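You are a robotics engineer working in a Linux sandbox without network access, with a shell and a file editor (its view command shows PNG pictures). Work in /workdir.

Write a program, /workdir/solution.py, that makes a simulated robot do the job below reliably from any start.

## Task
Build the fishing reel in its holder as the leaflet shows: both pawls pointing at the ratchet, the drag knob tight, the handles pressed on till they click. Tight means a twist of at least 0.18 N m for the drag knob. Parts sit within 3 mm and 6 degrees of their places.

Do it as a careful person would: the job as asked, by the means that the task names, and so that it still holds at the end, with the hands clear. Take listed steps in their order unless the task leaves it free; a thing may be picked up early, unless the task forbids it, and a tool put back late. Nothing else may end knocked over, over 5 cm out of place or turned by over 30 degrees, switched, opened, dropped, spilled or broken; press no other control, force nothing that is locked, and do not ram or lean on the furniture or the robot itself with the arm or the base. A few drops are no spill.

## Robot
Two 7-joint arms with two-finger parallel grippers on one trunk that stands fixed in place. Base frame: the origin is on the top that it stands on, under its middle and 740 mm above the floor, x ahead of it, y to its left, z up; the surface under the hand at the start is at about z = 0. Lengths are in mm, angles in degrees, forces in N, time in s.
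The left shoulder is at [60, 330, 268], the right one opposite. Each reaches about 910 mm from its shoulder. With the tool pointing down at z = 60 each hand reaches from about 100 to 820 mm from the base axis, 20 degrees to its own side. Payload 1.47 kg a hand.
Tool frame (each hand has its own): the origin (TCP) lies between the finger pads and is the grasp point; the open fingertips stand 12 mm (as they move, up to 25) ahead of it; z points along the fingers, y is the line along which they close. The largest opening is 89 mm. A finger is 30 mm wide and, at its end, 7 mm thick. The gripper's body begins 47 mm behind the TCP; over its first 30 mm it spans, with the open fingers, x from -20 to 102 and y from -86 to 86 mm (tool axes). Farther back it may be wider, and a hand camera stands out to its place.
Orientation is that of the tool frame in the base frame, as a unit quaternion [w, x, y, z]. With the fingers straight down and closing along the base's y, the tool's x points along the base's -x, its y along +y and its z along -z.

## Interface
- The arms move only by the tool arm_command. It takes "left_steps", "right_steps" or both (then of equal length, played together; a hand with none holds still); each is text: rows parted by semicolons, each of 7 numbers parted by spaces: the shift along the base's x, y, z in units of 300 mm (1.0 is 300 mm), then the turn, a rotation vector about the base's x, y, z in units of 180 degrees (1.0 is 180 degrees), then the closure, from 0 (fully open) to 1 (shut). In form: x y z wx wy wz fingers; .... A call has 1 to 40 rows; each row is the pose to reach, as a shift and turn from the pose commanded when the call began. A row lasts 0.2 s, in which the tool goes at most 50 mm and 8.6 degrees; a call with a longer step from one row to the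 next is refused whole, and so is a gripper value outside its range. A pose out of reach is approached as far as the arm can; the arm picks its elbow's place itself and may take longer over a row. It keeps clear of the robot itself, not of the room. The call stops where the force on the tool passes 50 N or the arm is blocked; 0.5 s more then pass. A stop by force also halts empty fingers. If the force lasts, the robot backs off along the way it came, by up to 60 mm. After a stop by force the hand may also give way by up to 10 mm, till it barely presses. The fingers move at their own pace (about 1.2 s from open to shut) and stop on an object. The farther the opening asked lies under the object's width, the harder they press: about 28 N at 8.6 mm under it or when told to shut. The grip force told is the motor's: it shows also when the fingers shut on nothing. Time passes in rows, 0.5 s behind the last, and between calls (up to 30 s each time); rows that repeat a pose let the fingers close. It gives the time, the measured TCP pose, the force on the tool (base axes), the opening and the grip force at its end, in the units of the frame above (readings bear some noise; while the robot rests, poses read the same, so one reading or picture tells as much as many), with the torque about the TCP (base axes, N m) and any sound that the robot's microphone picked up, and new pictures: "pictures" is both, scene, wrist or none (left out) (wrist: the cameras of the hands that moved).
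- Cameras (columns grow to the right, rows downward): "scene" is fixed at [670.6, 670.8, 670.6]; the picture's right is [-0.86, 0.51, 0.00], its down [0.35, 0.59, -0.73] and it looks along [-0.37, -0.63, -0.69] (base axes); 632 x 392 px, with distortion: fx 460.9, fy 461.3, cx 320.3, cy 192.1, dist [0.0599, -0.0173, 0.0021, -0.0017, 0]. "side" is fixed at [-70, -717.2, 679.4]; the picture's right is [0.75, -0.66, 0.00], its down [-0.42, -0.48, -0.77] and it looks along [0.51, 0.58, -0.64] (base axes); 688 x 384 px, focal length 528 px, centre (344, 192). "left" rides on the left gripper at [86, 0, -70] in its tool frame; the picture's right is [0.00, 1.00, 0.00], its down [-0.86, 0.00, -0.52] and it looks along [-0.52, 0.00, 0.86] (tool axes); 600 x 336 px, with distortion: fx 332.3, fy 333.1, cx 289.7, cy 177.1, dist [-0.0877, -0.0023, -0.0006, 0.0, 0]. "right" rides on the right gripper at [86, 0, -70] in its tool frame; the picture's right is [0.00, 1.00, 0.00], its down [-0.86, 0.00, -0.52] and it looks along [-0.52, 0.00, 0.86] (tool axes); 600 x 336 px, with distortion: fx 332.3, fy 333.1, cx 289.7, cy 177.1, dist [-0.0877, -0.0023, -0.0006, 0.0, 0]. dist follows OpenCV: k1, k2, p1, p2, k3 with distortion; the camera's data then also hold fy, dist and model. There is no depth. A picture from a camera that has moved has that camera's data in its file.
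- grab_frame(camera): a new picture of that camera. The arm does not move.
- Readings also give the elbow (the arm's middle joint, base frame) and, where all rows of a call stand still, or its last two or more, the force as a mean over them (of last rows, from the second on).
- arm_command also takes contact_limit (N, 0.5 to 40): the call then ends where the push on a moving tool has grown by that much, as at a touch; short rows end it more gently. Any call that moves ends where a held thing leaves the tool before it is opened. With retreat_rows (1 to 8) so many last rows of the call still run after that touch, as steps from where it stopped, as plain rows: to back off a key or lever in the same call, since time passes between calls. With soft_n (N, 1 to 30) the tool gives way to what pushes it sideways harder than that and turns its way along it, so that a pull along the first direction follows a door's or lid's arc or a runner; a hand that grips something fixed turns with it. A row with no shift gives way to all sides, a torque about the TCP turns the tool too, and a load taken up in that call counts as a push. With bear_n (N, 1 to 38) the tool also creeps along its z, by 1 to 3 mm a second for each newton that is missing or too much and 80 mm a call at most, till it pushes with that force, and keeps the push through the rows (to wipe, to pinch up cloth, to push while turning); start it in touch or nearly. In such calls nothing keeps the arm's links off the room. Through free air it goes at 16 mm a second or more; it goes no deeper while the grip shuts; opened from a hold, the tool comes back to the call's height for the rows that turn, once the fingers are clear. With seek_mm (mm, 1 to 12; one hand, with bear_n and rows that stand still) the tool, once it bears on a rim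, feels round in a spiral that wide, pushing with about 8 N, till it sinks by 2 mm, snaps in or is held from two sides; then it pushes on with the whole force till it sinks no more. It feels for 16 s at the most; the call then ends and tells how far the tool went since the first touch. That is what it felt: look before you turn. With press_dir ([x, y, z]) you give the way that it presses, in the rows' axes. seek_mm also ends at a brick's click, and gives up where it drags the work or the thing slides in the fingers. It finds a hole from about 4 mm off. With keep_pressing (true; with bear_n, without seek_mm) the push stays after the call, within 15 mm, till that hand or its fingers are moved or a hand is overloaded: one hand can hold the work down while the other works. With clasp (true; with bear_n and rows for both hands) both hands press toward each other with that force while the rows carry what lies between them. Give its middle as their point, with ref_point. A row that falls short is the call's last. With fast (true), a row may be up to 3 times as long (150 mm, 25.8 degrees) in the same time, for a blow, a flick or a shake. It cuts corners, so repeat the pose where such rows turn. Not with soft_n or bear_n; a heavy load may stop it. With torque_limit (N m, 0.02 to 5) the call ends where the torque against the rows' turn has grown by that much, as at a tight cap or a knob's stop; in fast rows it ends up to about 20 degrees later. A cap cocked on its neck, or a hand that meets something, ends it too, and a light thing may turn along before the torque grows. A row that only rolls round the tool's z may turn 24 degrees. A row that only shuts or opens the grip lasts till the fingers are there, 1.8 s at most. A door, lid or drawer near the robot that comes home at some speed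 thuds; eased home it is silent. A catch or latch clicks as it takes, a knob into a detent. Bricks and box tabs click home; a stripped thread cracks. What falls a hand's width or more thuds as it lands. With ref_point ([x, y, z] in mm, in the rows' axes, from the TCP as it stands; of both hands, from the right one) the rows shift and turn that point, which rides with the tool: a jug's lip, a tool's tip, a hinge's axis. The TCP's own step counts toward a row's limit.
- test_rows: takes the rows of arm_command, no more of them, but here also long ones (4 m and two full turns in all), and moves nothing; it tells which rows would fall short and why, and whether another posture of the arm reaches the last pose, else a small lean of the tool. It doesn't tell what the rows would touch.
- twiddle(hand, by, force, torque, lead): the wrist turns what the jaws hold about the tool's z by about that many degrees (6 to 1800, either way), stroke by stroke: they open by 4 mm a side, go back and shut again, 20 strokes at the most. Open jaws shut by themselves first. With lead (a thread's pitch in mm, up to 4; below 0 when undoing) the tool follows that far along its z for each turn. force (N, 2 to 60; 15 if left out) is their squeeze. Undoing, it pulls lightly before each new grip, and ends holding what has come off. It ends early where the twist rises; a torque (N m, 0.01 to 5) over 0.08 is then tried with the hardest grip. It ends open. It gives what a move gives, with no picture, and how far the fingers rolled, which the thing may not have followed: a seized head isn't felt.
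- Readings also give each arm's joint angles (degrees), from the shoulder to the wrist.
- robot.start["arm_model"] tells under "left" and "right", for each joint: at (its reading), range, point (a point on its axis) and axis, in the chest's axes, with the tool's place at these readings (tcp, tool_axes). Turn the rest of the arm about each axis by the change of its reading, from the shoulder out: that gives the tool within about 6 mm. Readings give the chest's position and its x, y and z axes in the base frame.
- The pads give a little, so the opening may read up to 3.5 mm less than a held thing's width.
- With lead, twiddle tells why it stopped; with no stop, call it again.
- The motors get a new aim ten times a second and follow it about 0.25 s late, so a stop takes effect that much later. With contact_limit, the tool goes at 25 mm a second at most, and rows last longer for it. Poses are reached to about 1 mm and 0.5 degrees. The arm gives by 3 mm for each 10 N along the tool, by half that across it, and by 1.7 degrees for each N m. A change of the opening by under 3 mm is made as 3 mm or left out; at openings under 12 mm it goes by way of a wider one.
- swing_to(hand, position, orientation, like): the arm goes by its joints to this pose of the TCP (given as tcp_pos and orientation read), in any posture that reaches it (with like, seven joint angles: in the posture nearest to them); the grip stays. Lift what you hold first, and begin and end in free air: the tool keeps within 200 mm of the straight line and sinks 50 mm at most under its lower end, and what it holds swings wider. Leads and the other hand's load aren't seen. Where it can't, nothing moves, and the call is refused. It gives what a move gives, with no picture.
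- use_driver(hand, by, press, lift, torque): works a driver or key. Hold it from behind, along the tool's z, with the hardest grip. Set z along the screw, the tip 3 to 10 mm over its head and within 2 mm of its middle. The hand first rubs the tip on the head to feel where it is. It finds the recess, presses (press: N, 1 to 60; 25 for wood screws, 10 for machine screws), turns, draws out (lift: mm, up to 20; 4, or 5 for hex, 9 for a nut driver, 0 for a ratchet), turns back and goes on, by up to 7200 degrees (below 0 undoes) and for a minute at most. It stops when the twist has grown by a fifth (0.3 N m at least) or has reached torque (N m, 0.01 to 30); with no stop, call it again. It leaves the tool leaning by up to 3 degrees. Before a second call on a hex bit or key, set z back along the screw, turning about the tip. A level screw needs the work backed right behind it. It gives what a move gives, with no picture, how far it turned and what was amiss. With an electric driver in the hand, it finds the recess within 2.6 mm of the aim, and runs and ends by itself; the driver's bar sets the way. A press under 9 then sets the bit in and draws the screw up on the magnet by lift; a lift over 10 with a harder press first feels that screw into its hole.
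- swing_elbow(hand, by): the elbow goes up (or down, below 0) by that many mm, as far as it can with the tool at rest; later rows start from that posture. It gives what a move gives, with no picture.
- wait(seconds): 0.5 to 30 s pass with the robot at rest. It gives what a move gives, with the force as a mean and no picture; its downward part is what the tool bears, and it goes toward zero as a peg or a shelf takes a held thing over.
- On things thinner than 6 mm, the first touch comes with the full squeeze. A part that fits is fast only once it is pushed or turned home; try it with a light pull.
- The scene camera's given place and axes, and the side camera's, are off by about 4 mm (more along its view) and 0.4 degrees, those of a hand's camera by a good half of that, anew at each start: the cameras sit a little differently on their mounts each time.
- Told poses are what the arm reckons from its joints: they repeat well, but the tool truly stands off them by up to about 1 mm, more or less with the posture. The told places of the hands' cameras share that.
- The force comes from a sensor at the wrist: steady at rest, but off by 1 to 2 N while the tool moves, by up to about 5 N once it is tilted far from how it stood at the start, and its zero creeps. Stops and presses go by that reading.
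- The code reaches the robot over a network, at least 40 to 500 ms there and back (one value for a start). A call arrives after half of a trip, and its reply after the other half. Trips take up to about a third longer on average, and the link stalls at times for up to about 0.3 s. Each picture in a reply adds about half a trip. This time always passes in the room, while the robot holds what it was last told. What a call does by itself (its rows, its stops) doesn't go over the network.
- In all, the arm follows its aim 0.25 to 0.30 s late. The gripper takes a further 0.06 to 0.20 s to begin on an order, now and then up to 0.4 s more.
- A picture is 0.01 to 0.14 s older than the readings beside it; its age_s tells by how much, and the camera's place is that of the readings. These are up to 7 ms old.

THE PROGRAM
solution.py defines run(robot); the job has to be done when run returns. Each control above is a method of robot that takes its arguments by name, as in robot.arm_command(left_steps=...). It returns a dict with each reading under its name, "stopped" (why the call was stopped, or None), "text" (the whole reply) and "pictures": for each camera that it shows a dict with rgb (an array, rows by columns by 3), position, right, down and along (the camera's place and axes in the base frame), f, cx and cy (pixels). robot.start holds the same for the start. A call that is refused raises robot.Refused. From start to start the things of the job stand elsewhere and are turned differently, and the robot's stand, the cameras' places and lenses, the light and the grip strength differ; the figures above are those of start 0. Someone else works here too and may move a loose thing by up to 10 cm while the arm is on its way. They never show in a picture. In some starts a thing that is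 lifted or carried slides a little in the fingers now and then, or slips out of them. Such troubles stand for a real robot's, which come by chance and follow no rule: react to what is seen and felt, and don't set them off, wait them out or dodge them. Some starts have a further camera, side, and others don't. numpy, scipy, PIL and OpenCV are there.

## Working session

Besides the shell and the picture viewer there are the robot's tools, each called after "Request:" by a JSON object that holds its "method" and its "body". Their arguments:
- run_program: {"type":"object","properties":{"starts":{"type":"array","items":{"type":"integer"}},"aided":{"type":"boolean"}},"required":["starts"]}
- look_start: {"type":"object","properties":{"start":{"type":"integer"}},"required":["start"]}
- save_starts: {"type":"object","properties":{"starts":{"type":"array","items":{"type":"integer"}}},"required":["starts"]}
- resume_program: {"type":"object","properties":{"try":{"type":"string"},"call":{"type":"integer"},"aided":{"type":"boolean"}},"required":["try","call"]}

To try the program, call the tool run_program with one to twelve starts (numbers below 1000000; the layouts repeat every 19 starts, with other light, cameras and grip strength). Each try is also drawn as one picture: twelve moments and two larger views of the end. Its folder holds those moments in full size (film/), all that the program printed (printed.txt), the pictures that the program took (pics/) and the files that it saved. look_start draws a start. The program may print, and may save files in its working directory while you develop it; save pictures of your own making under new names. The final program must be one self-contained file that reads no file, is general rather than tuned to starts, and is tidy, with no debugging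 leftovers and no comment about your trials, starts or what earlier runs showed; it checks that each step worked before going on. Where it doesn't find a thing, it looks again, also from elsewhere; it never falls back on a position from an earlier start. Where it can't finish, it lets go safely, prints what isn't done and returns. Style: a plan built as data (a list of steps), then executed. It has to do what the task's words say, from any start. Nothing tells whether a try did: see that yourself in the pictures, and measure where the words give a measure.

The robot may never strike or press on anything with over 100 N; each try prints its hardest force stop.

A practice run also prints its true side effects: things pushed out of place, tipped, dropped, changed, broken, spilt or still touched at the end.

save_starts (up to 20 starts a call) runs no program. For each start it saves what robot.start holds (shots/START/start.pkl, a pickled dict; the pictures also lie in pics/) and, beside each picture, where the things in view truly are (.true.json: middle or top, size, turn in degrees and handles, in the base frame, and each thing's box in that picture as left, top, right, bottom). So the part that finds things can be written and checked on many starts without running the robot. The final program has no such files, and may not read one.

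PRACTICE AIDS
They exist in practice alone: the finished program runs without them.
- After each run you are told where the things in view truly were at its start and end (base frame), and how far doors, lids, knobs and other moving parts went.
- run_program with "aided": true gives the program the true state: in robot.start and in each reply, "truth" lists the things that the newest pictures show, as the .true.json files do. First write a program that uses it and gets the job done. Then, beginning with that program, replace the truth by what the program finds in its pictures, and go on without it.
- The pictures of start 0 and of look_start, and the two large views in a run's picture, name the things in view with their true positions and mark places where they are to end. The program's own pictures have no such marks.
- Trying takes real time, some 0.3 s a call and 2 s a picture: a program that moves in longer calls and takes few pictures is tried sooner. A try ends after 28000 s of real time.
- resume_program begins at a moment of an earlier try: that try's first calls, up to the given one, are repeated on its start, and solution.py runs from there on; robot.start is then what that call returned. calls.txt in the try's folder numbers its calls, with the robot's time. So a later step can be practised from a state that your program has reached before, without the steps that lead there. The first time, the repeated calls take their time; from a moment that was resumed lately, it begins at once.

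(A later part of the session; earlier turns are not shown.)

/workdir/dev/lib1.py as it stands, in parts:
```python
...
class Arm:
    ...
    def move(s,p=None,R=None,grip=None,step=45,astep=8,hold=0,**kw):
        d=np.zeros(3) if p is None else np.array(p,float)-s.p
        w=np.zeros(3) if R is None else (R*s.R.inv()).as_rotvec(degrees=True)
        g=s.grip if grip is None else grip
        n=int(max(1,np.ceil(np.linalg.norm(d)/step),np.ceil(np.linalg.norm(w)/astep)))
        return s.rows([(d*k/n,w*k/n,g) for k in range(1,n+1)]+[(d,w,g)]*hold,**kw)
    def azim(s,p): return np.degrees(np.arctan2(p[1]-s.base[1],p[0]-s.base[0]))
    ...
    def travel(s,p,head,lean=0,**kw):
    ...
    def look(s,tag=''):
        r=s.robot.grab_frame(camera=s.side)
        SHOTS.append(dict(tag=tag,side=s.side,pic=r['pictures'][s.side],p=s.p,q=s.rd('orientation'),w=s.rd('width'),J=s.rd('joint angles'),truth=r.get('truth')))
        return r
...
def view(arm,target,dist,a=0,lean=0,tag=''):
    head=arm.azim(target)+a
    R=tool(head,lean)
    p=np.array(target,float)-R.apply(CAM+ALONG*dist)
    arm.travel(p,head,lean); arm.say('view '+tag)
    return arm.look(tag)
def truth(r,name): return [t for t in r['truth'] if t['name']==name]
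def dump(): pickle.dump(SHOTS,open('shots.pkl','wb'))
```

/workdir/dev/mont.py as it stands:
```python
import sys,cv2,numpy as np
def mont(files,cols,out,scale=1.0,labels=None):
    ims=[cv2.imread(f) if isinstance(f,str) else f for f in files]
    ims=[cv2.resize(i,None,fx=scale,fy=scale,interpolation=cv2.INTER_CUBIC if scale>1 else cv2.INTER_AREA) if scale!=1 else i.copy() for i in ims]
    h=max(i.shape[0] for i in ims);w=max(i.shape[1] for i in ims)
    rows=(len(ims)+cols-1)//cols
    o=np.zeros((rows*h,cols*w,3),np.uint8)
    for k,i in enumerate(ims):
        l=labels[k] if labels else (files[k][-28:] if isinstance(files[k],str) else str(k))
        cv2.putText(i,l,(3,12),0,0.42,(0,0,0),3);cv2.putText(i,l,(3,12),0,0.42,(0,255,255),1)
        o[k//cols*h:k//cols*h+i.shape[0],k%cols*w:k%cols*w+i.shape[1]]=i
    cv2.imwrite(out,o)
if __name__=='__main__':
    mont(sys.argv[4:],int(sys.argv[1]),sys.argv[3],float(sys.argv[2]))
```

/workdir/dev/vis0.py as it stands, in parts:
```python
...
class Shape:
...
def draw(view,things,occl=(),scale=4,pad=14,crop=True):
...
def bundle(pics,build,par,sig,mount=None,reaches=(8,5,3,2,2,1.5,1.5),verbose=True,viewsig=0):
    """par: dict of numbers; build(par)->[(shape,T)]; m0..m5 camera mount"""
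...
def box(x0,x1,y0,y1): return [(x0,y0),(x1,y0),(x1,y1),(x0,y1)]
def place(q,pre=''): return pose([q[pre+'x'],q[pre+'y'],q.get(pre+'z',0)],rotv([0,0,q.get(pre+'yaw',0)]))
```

View /workdir/dev/a.png

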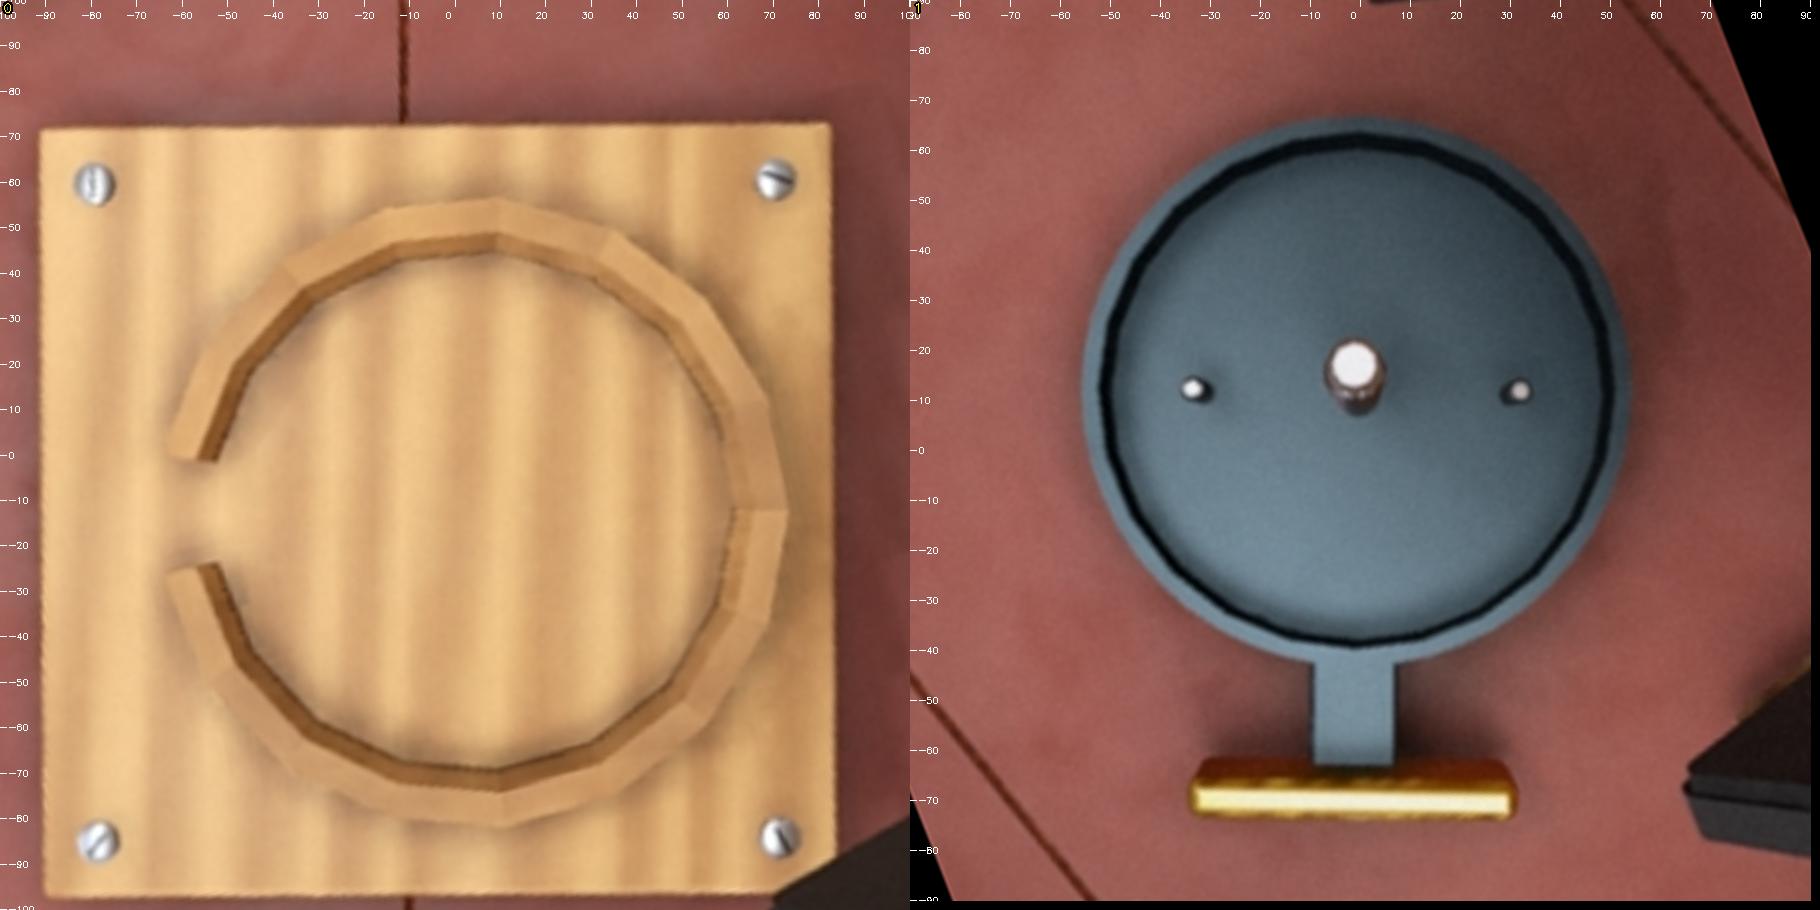

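```bash
cd /workdir; cat > dev/geo1.py <<'E'
import sys,pickle;sys.path.insert(0,'dev')
from vis0 import *
from mont import mont
S=pickle.load(open('runs/006_start4/shots.pkl','rb'))
def holder(q):
    L=[]
    for sg in (1,-1):
        for r,z in ((q['ri'],q['zr']),(q['ro'],q['zr']),(q['rb'],q['h'])):
            pts=[(r*np.cos(a),sg*r*np.sin(a),z) for a in np.radians(np.arange(8)*22.5)]
            pts.append((-np.sqrt(r*r-q['g']**2)+q['gx'],sg*q['g'],z))
            L+=list(zip(pts,pts[1:]))
    sh=Shape(prisms=[(box(q['x0'],q['x1'],-q['w'],q['w']),q['z0'],q['h'])],rings=[(x,y,q['sr'],q['sz']) for x in (q['x0']+q['si'],q['x1']-q['si']) for y in (q['w']-q['si'],q['si']-q['w'])],lines=L,step=3)
    return [(sh,place(q))]
par=dict(x=380,y=-52,yaw=0.4,x0=-100,x1=74,w=85,h=12,z0=0,sr=4.5,sz=12.5,si=12,ri=59,ro=67,rb=56.5,zr=20,g=11,gx=0)
sig={k:3 for k in par};sig['z0']=0.01
pics=[s['pic'] for s in S if s['tag']=='holder']
q,V,th=bundle(pics,holder,par,sig)
q,V,th=bundle(pics,holder,q,sig,viewsig=0.5,reaches=(2,1.5,1.5),verbose=2,mount=None)
mont([draw(v,th,scale=2.5) for v in V[::2][:4]],2,'dev/a.png')
E
time python3 dev/geo1.py
```

```text
n 4711 inl 0.5 med 0.412
  x 378.78(0.07), y -49.56(0.06), yaw 0.43(0.14), x0 -98.31(0.48), x1 74.68(0.37), w 84.00(0.41), h 14.45(0.15), z0 0.00(0.01), sr 3.23(0.06), sz 15.26(0.22), si 12.57(0.10), ri 57.21(0.28), ro 63.40(0.31), rb 56.50(0.28), zr 22.14(0.19), g 11.18(2.95), gx -0.84(0.58), m0 1.13(0.31), m1 1.05(0.26), m2 1.33(1.12), m3 -0.02(0.05), m4 0.18(0.07), m5 -0.01(0.13)
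n 4711 inl 0.52 med 0.318
  x 378.67(0.19), y -49.57(0.19), yaw 0.31(0.19), x0 -98.06(0.74), x1 74.64(0.57), w 83.87(0.63), h 14.57(0.47), z0 -0.00(0.01), sr 3.24(0.07), sz 15.43(0.48), si 12.59(0.13), ri 56.67(0.43), ro 62.68(0.48), rb 56.40(0.43), zr 23.04(0.47), g 11.17(2.95), gx -0.84(0.55), m0 1.35(0.44), m1 1.02(0.34), m2 1.60(1.78), m3 -0.04(0.05), m4 0.13(0.10), m5 0.08(0.17), v0x -0.25(0.25), v0y -0.20(0.25), v0z -0.16(0.21), v1x 0.07(0.25), v1y 0.03(0.25), v1z 0.13(0.22), v2x 0.05(0.25), v2y 0.07(0.26), v2z -0.19(0.22), v3x -0.25(0.25), v3y -0.14(0.26), v3z 0.25(0.21), v4x 0.10(0.24), v4y 0.16(0.25), v4z 0.17(0.22), v5x 0.00(0.25), v5y -0.25(0.25), v5z -0.20(0.21), v6x 0.09(0.25), v6y -0.14(0.25), v6z -0.07(0.21), v7x 0.08(0.30), v7y 0.28(0.26), v7z 0.17(0.29), v8x 0.11(0.28), v8y 0.19(0.27), v8z -0.05(0.29)
real	0m5.719s
user	0m6.618s
sys	0m0.275s
```

View /workdir/dev/a.png

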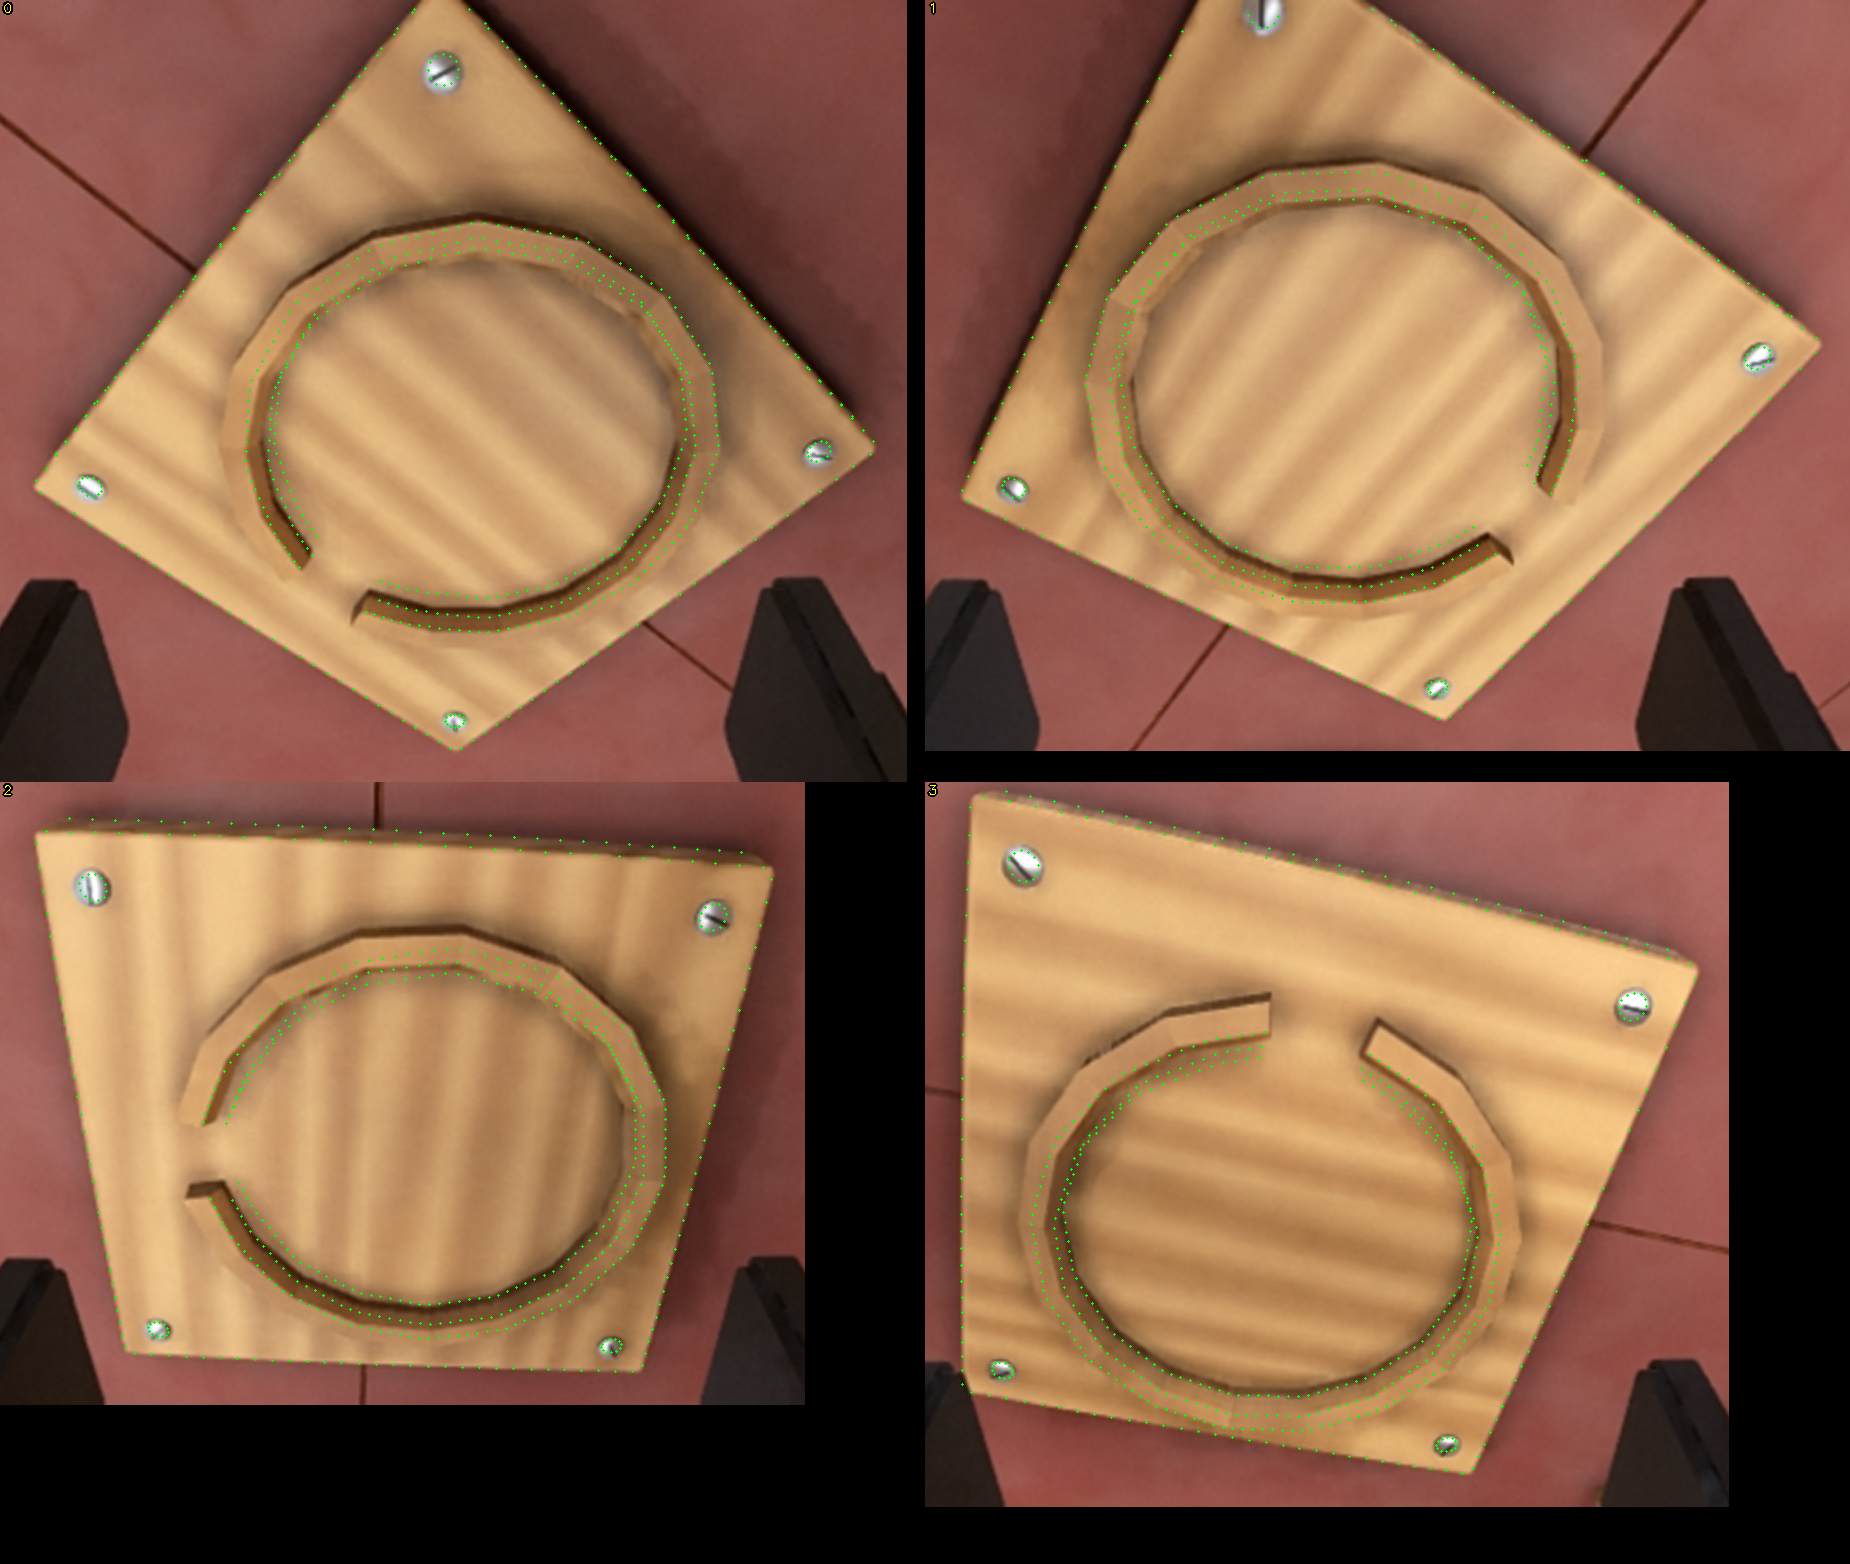

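```bash
cd /workdir; cat > dev/geo1.py <<'E'
import sys,pickle;sys.path.insert(0,'dev')
from vis0 import *
from mont import mont
S=pickle.load(open('runs/006_start4/shots.pkl','rb'))
def holder(q):
    A=np.radians(np.linspace(-q['g'],q['g'],17))
    poly=[(q['ro']*np.cos(a),q['ro']*np.sin(a)) for a in A]+[(q['ri']*np.cos(a),q['ri']*np.sin(a)) for a in A[::-1]]
    sh=Shape(prisms=[(box(q['x0'],q['x1'],-q['w'],q['w']),q['z0'],q['h']),(poly,q['h'],q['zr'])],rings=[(x,y,q['sr'],q['sz']) for x in (q['x0']+q['si'],q['x1']-q['si']) for y in (q['w']-q['si'],q['si']-q['w'])],step=3)
    return [(sh,place(q))]
par=dict(x=374.5,y=-49.6,yaw=0.4,x0=-94,x1=79,w=84,h=14,z0=0,sr=4.5,sz=14.5,si=12,ri=58,ro=66,zr=23,g=169,m0=1.1,m1=1,m2=1.3,m3=0,m4=.18,m5=0)
sig={k:3 for k in par if k[0]!='m'};sig['z0']=0.01
pics=[s['pic'] for s in S if s['tag']=='holder']
q,V,th=bundle(pics,holder,par,sig,reaches=(4,3,2,2,1.5,1.5))
q,V,th=bundle(pics,holder,q,sig,viewsig=0.3,reaches=(2,1.5,1.5),verbose=2,mount=None)
ims=[draw(v,th,scale=1.5) for v in V[::2][:2]]
MR=[q['m%d'%i] for i in range(6)]
def frame(q):
    sh=Shape(lathes=[(0,0,[(q['r'],0),(q['r'],q['fl'])]),(0,0,[(q['sr'],q['fl']),(q['sr'],q['sz']),(q['tr'],q['sz']+.01),(q['tr'],q['tz']),(q['er'],q['h'])])]+[(s*q['px'],0,[(q['pr'],q['fl']),(q['pr'],q['pz']),(q['per'],q['ph'])]) for s in (1,-1)],
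      prisms=[(box(-q['nw'],q['nw'],-q['f0'],-55),0,q['nh']),(box(-q['fw'],q['fw'],-q['f1'],-q['f0']),0,q['fh']),
       ([(q['r']*np.cos(a),q['r']*np.sin(a)) for a in np.linspace(0,6.28,49)]+[(q['ri']*np.cos(a),q['ri']*np.sin(a)) for a in np.linspace(6.28,0,25)],q['fl'],q['rh'])],step=1.5)
    return [(sh,place(q))]
par=dict(x=260,y=139.5,yaw=-39,r=55,ri=52,fl=4,rh=14,sr=5,sz=60,tr=4,tz=71,er=3,h=73,px=32,pr=2.2,pz=16,per=1.5,ph=18,nw=8,nh=10,f0=76,f1=83,fw=32,fh=18)
sig={k:2 for k in par};sig['r']=0.2
pics=[s['pic'] for s in S if s['tag']=='frame']
q,V,th=bundle(pics,frame,par,sig,reaches=(8,6,4,3,2,2,1.5,1.5))
q,V,th=bundle(pics,frame,q,sig,viewsig=0.3,reaches=(2,1.5,1.5),verbose=2,mount=None)
ims+=[draw(v,th,scale=3) for v in V[:4]]
mont(ims,2,'dev/a.png')
E
time python3 dev/geo1.py
```

```text
n 4983 inl 0.79 med 0.204
  x 374.45(0.04), y -49.58(0.05), yaw 0.48(0.13), x0 -93.92(0.40), x1 79.03(0.34), w 83.97(0.35), h 14.53(0.12), z0 -0.00(0.01), sr 4.26(0.05), sz 16.63(0.18), si 12.55(0.09), ri 59.44(0.25), ro 66.58(0.28), zr 23.25(0.13), g 168.98(0.11), m0 1.01(0.26), m1 0.44(0.21), m2 1.36(0.98), m3 -0.15(0.04), m4 0.21(0.06), m5 -0.06(0.12)
n 4986 inl 0.8 med 0.137
  x 374.44(0.11), y -49.60(0.12), yaw 0.37(0.18), x0 -93.81(0.61), x1 78.93(0.51), w 83.89(0.54), h 14.71(0.37), z0 -0.00(0.01), sr 4.28(0.06), sz 16.81(0.38), si 12.53(0.11), ri 59.38(0.38), ro 66.51(0.43), zr 23.44(0.36), g 168.99(0.11), m0 1.28(0.39), m1 0.55(0.26), m2 1.44(1.50), m3 -0.14(0.04), m4 0.15(0.09), m5 0.03(0.16), v0x -0.05(0.15), v0y -0.11(0.15), v0z -0.03(0.15), v1x -0.00(0.16), v1y 0.06(0.15), v1z 0.08(0.15), v2x 0.05(0.16), v2y 0.01(0.16), v2z -0.17(0.15), v3x -0.20(0.16), v3y -0.12(0.16), v3z 0.23(0.14), v4x 0.09(0.15), v4y 0.01(0.16), v4z 0.09(0.15), v5x -0.07(0.16), v5y -0.19(0.15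), v5z -0.11(0.15), v6x 0.13(0.16), v6y -0.10(0.15), v6z -0.01(0.15), v7x -0.00(0.20), v7y 0.25(0.16), v7z 0.08(0.21), v8x 0.06(0.18), v8y 0.19(0.18), v8z -0.11(0.20)
n 6730 inl 0.77 med 0.191
  x 259.93(0.04), y 139.23(0.04), yaw -39.66(0.14), r 55.05(0.17), ri 51.85(0.17), fl 3.86(0.13), rh 15.45(0.08), sr 4.89(0.04), sz 61.33(0.26), tr 4.14(0.05), tz 70.99(0.25), er 3.04(0.08), h 72.59(0.25), px 32.49(0.12), pr 1.52(0.05), pz 17.57(0.18), per 1.54(0.06), ph 17.59(0.17), nw 8.06(0.07), nh 14.23(0.20), f0 77.45(0.25), f1 81.15(0.27), fw 29.83(0.19), fh 24.72(0.15), m0 0.53(0.24), m1 0.74(0.19), m2 -1.63(0.62), m3 -0.01(0.05), m4 0.05(0.07), m5 0.18(0.12)
n 6738 inl 0.79 med 0.158
  x 259.92(0.14), y 139.27(0.14), yaw -39.66(0.17), r 55.13(0.17), ri 51.93(0.16), fl 3.16(0.28), rh 14.78(0.28), sr 4.92(0.04), sz 60.88(0.39), tr 4.16(0.05), tz 70.49(0.38), er 3.07(0.07), h 72.08(0.37), px 32.52(0.11), pr 1.50(0.05), pz 16.94(0.32), per 1.53(0.06), ph 16.94(0.32), nw 8.06(0.07), nh 13.97(0.33), f0 77.75(0.25), f1 81.41(0.26), fw 29.91(0.18), fh 23.95(0.31), m0 0.56(0.31), m1 0.76(0.27), m2 -1.39(0.69), m3 0.07(0.05), m4 0.05(0.08), m5 0.17(0.14), v0x 0.01(0.17), v0y 0.11(0.17), v0z 0.00(0.15), v1x -0.01(0.19), v1y 0.12(0.19), v1z -0.20(0.15), v2x -0.11(0.20), v2y 0.00(0.21), v2z -0.03(0.15), v3x -0.14(0.18), v3y -0.15(0.18), v3z 0.14(0.15), v4x -0.02(0.17), v4y -0.00(0.16), v4z 0.08(0.15), v5x 0.27(0.18), v5y -0.09(0.16), v5z -0.16(0.16)
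real	0m18.846s
user	0m20.688s
sys	0m0.486s
```

View /workdir/dev/a.png

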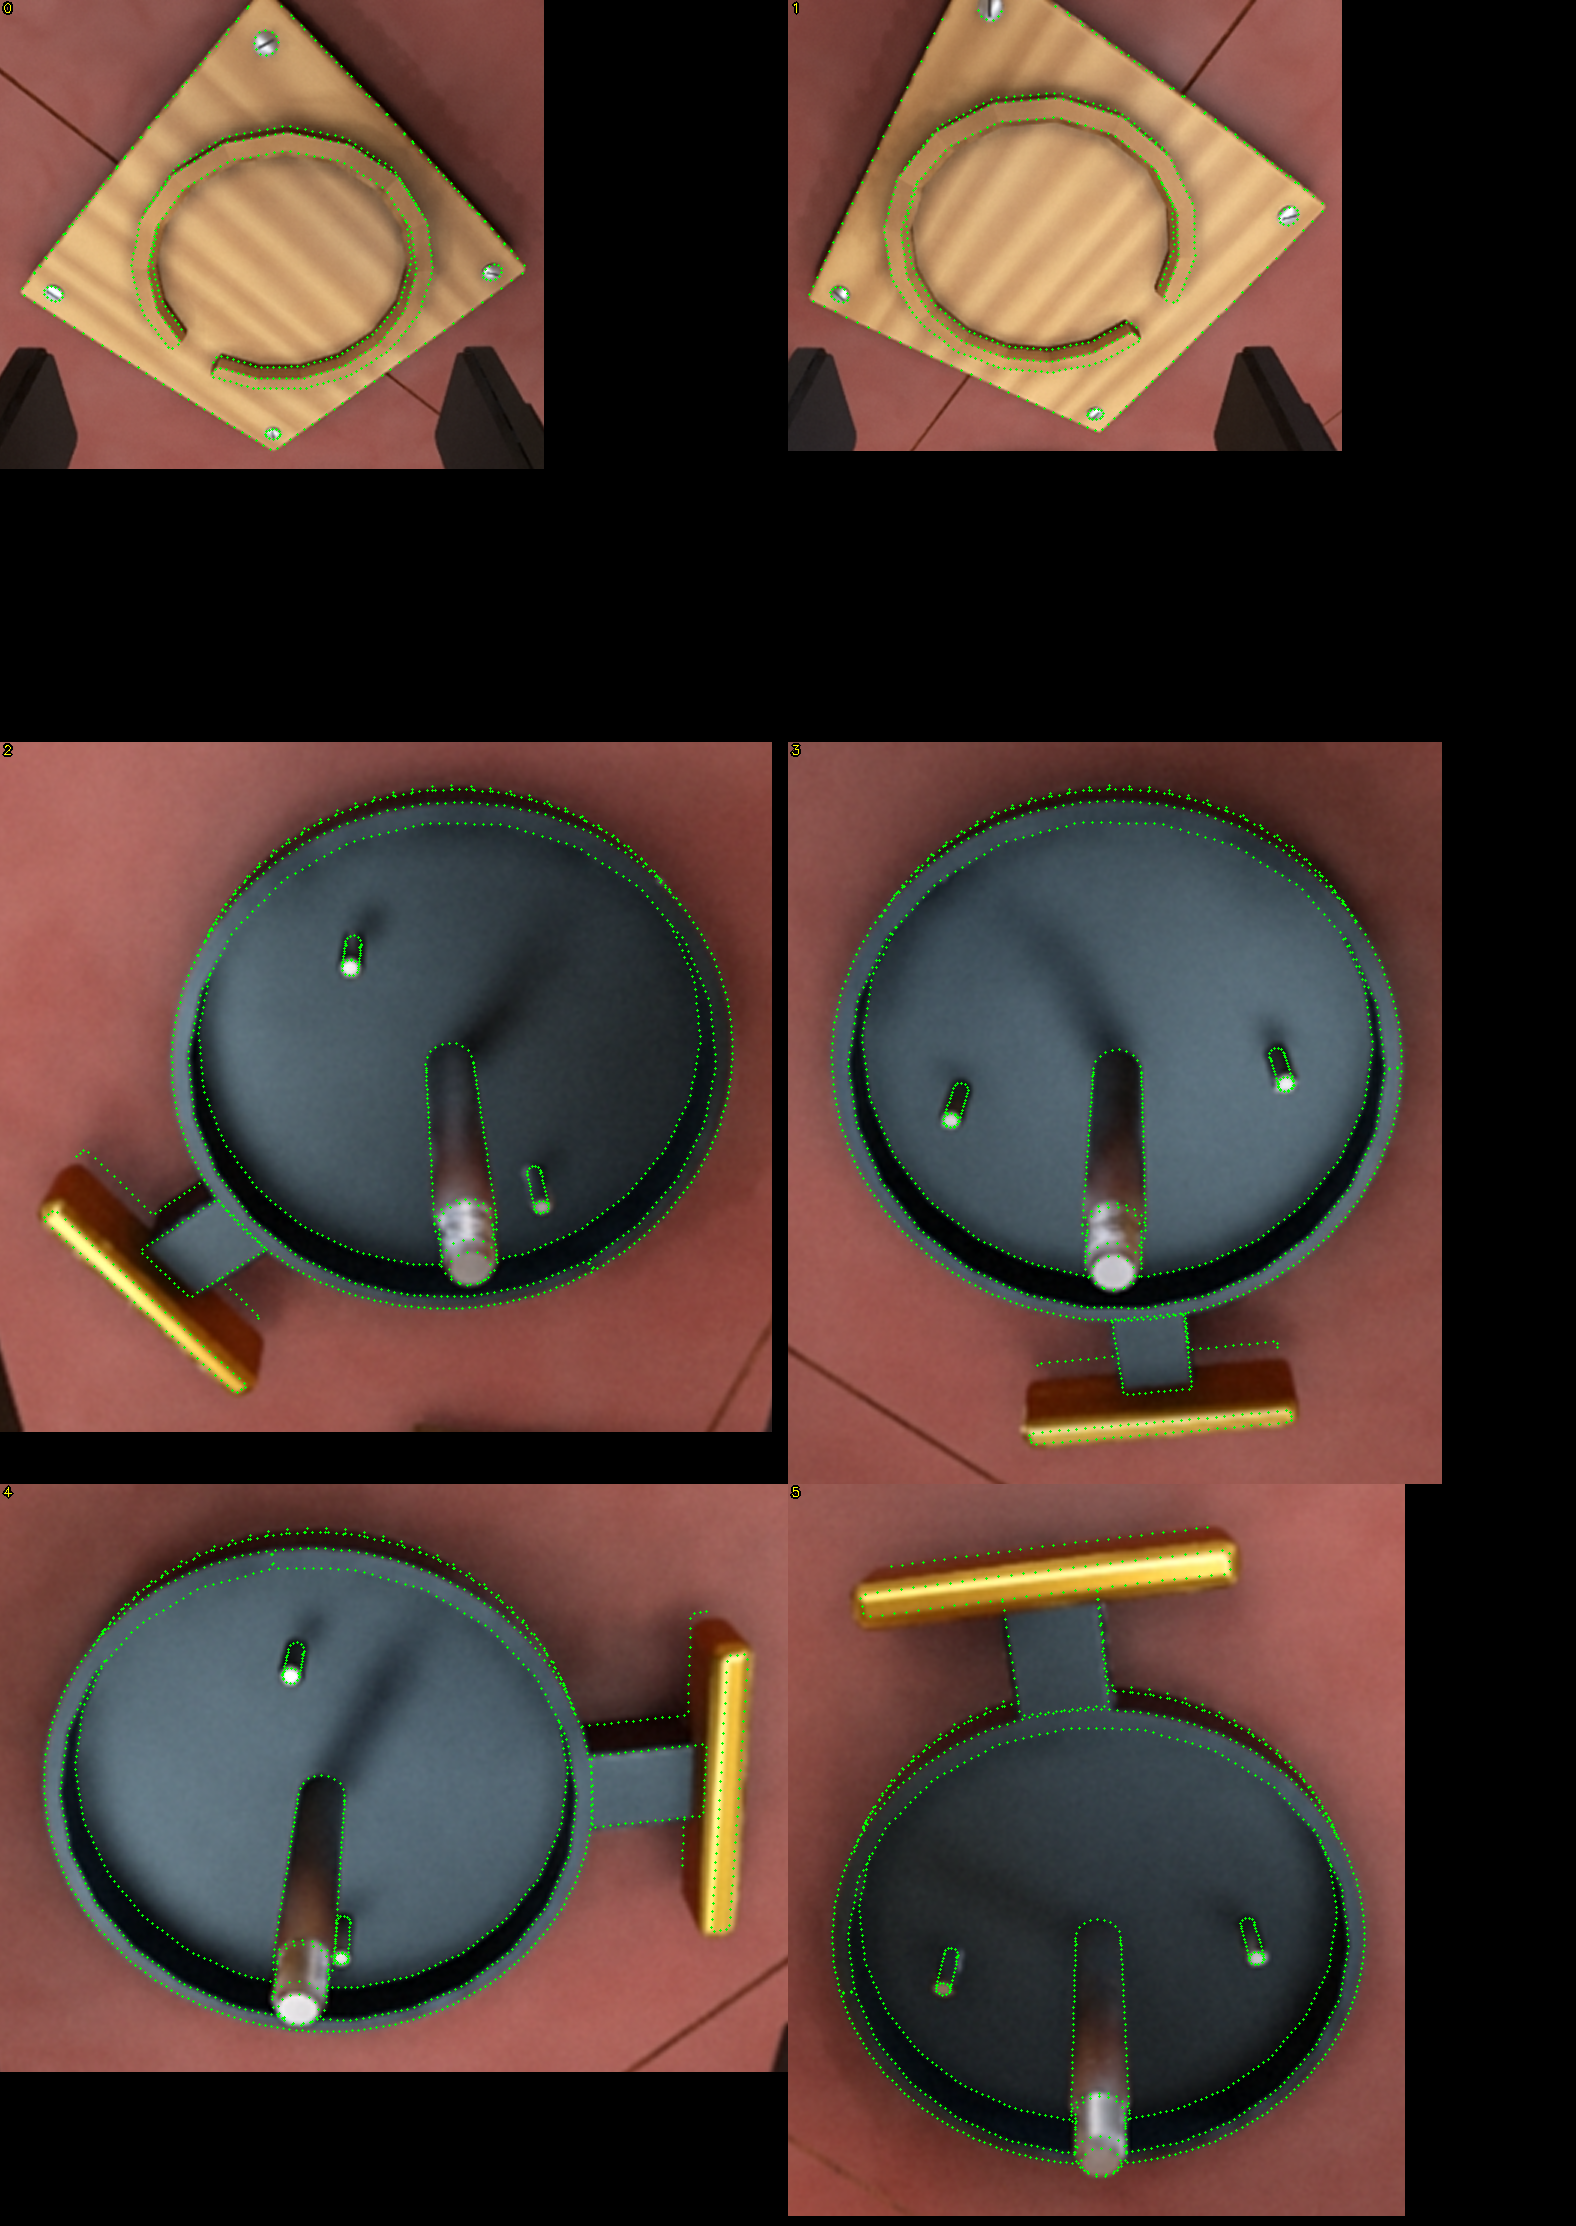

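```bash
cd /workdir; cat > dev/e1.py <<'E'
def run(robot):
    st={'r':robot.start}
    L=Arm(robot,'left',st);A=Arm(robot,'right',st)
    T=robot.start
    L.travel([340,400,300],100)
    for a in (0,-70,-140,70,140):
        view(A,[370,-10,12],230,a,0,'holder')
    def pos(r,nm,d):
        t=truth(r,nm)
        return min([x['centre'] for x in t],key=lambda c:np.linalg.norm(np.array(c)-d)) if t else d
    for nm,t,d in (('reel spool',[358,-285,25],180),('drag knob',[475,-219,8],135),('reel handle',[373,-391,8],135)):
        r=view(A,t,d+60,140,0,'x');t=pos(r,nm,t)
        for a,l in ((140,-31),(140,0),(70,0),(0,0),(-70,0),(-140,0)):
            view(A,t,d,a,l,nm)
        A.travel([t[0],t[1],150],A.azim(t))
    A.travel([400,-400,250],180-30)
    for a in (0,-70,-140,70,140):
        view(L,[370,-10,12],230,a,0,'holderL')
    for nm,t,d in (('brass ratchet',[372,184,7],130),):
        r=view(L,t,d+60,140,0,'x');t=pos(r,nm,t)
        for a,l in ((140,-31),(140,0),(70,0),(0,0),(-70,0),(-140,0)):
            view(L,t,d,a,l,nm)
    # look at the other hand
    L.travel([400,150,200],0)
    A.travel([400,-120,200],0)
    L.travel([400,170,230],90,50)
    for h in (0,90,-90):
        A.travel([400,-120,200],h); L.look('hand')
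        if h==90:
            A.move(grip=0.85);L.look('hand')
    A.travel([400,-120,200],0); L.look('hand')
    for g in (0,0.5,0.65,0.8,1):
        A.move(grip=g,hold=2); A.look('fingers')
    dump()
E
cat dev/lib1.py dev/e1.py > solution.py
```

```text
(no output)
```

Request:
{"method": "run_program", "body": {"starts": [3], "aided": true}}

```text
start 3: the program ran to its end; ended at 181 s after 110 calls; force stops 0; side effects: none; picture: runs/007_start3/film.png
truly, at the start (base frame, mm): reel frame middle [210.0, 96.0, 37.0], turned -30.0 degrees; brass ratchet middle [372.0, 184.0, 7.0], turned -113.0 degrees; steel pawl middle [365.0, 256.0, 6.0], turned -132.0 degrees; steel pawl middle [324.0, 266.0, 6.0], turned -167.0 degrees; cork washer middle [462.0, 220.0, 23.0], turned -53.0 degrees; reel spool middle [358.0, -285.0, 19.0], turned -112.0 degrees; brass washer middle [504.0, 164.0, 22.0], turned -53.0 degrees; drag knob middle [475.0, -219.0, 8.0], turned -41.0 degrees; reel handle middle [206.0, -269.0, 8.0], turned -162.0 degrees; reel handle middle [373.0, -391.0, 8.0], turned -112.0 degrees; fishing reel leaflet middle [667.0, -71.0, 133.0], turned -90.0 degrees; peg board middle [483.0, 192.0, 12.0], turned -53.0 degrees
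truly, at the end (base frame, mm): reel frame middle [210.0, 96.0, 37.0], turned -30.0 degrees; brass ratchet middle [372.0, 184.0, 7.0], turned -113.0 degrees; steel pawl middle [365.0, 256.0, 6.0], turned -132.0 degrees; steel pawl middle [324.0, 266.0, 6.0], turned -167.0 degrees; cork washer middle [462.0, 220.0, 23.0], turned -53.0 degrees; reel spool middle [358.0, -285.0, 19.0], turned -112.0 degrees; brass washer middle [504.0, 164.0, 22.0], turned -53.0 degrees; drag knob middle [475.0, -219.0, 8.0], turned -41.0 degrees; reel handle middle [206.0, -269.0, 8.0], turned -162.0 degrees; reel handle middle [373.0, -391.0, 8.0], turned -112.0 degrees; peg board middle [483.0, 192.0, 12.0], turned -53.0 degrees; fishing reel leaflet middle [667.0, -71.0, 133.0], turned -90.0 degrees
gf 0.0 J [11.7, -9.0, -21.4, 160.3, -7.0, 28.4, 77.9] stop 
view reel handle t 93.3 right p [ 386.7 -382.4   54. ] q [0.001, -0.25, 0.968, -0.002] F [0.0, -0.1, -0.2] T [0.0, 0.0, 0.0] w 88.7 gf 0.1 J [3.9, -6.0, -13.5, 157.3, -3.3, 28.2, 144.4] stop 
view holderL t 108.3 left p [392.2 -35.  138.5] q [0.0, 0.915, -0.404, 0.003] F [0.0, 0.1, 0.2] T [-0.01, 0.02, -0.02] w 88.7 gf 0.0 J [24.9, 11.3, 23.7, 119.7, -6.0, 49.7, 4.4] stop 
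view holderL t 111.1 left p [355.3 -38.7 139.2] q [0.002, -0.518, 0.855, 0.001] F [0.2, 0.0, 0.1] T [0.0, 0.04, -0.01] w 88.7 gf 0.0 J [20.4, 8.1, 31.7, 124.1, -5.8, 49.2, -61.9] stop 
view holderL t 114.0 left p [337.2  -4.9 138.3] q [0.0, 0.066, 0.998, 0.004] F [0.1, -0.1, 0.1] T [0.01, 0.02, -0.01] w 88.7 gf 0.0 J [15.9, 0.7, 34.6, 132.1, -0.9, 47.6, -136.5] stop 
view holderL t 121.0 left p [400.3   2.2 139.2] q [-0.002, 0.981, 0.192, 0.001] F [0.0, 0.0, 0.0] T [-0.02, 0.0, 0.0] w 88.7 gf 0.0 J [22.0, 7.6, 22.5, 124.0, -4.0, 49.3, 69.2] stop 
view holderL t 123.8 left p [368.1  22.8 138.5] q [0.0, 0.691, 0.722, 0.002] F [-0.1, 0.0, -0.1] T [-0.02, -0.01, 0.0] w 88.7 gf 0.1 J [24.7, 0.5, 20.4, 132.2, -0.6, 47.3, 137.9] stop 
view x t 125.8 left p [367.5 195.5  99.7] q [0.001, 0.539, 0.842, -0.002] F [0.2, -0.1, -0.1] T [0.02, 0.03, 0.0] w 88.7 gf 0.0 J [14.0, -13.3, 9.9, 154.4, 4.1, 38.8, 135.3] stop 
view brass ratchet t 127.7 left p [387.4 149.7  33. ] q [-0.227, 0.517, 0.812, 0.145] F [0.0, 0.0, -0.5] T [0.02, 0.04, 0.01] w 88.7 gf 0.0 J [20.5, 23.3, 16.8, 122.7, -22.4, 65.7, 167.6] stop 
view brass ratchet t 129.5 left p [380.1 167.4  48.5] q [0.001, 0.539, 0.842, -0.001] F [0.0, 0.1, 0.0] T [-0.03, -0.01, 0.0] w 88.7 gf 0.1 J [9.0, 0.1, 17.9, 151.9, 0.1, 28.0, 141.5] stop 
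view brass ratchet t 132.3 left p [358.1 170.3  48. ] q [0.001, 0.924, 0.382, 0.0] F [-0.1, 0.1, -0.2] T [-0.03, -0.01, 0.0] w 88.7 gf 0.0 J [11.6, -3.4, 16.8, 155.9, 2.3, 27.3, 71.2] stop 
view brass ratchet t 135.1 left p [355.2 191.8  48.1] q [-0.001, 0.976, -0.219, 0.002] F [0.1, -0.1, 0.1] T [0.0, 0.02, 0.0] w 88.7 gf 0.1 J [14.7, -5.5, 10.8, 158.5, 2.0, 26.8, -1.6] stop 
view brass ratchet t 137.8 left p [374.3 202.9  48.6] q [0.0, -0.677, 0.736, 0.001] F [-0.1, 0.1, 0.0] T [-0.02, -0.01, 0.0] w 88.7 gf 0.0 J [17.3, -3.1, 4.8, 155.6, 0.4, 27.6, -73.0] stop 
view brass ratchet t 140.7 left p [389.6 188.6  48.4] q [0.001, -0.129, 0.992, 0.0] F [-0.2, 0.2, 0.2] T [-0.03, -0.02, 0.01] w 88.7 gf 0.2 J [19.2, 0.1, 4.1, 151.9, -0.2, 28.0, -141.8] stop
```

```bash
cd /workdir; python3 - <<'E'
import cv2,glob,sys,pickle
sys.path.insert(0,'dev')
from mont import mont
D=sorted(glob.glob('runs/*'))[-1]
S=pickle.load(open(D+'/shots.pkl','rb'))
S=[s for s in S if s['tag'] in ('hand','fingers')]
mont([cv2.rotate(s['pic']['rgb'][...,::-1],cv2.ROTATE_180) for s in S],3,'dev/a.png',1,[s['tag']+str(s['w']) for s in S])
E
```

```text
(no output)
```

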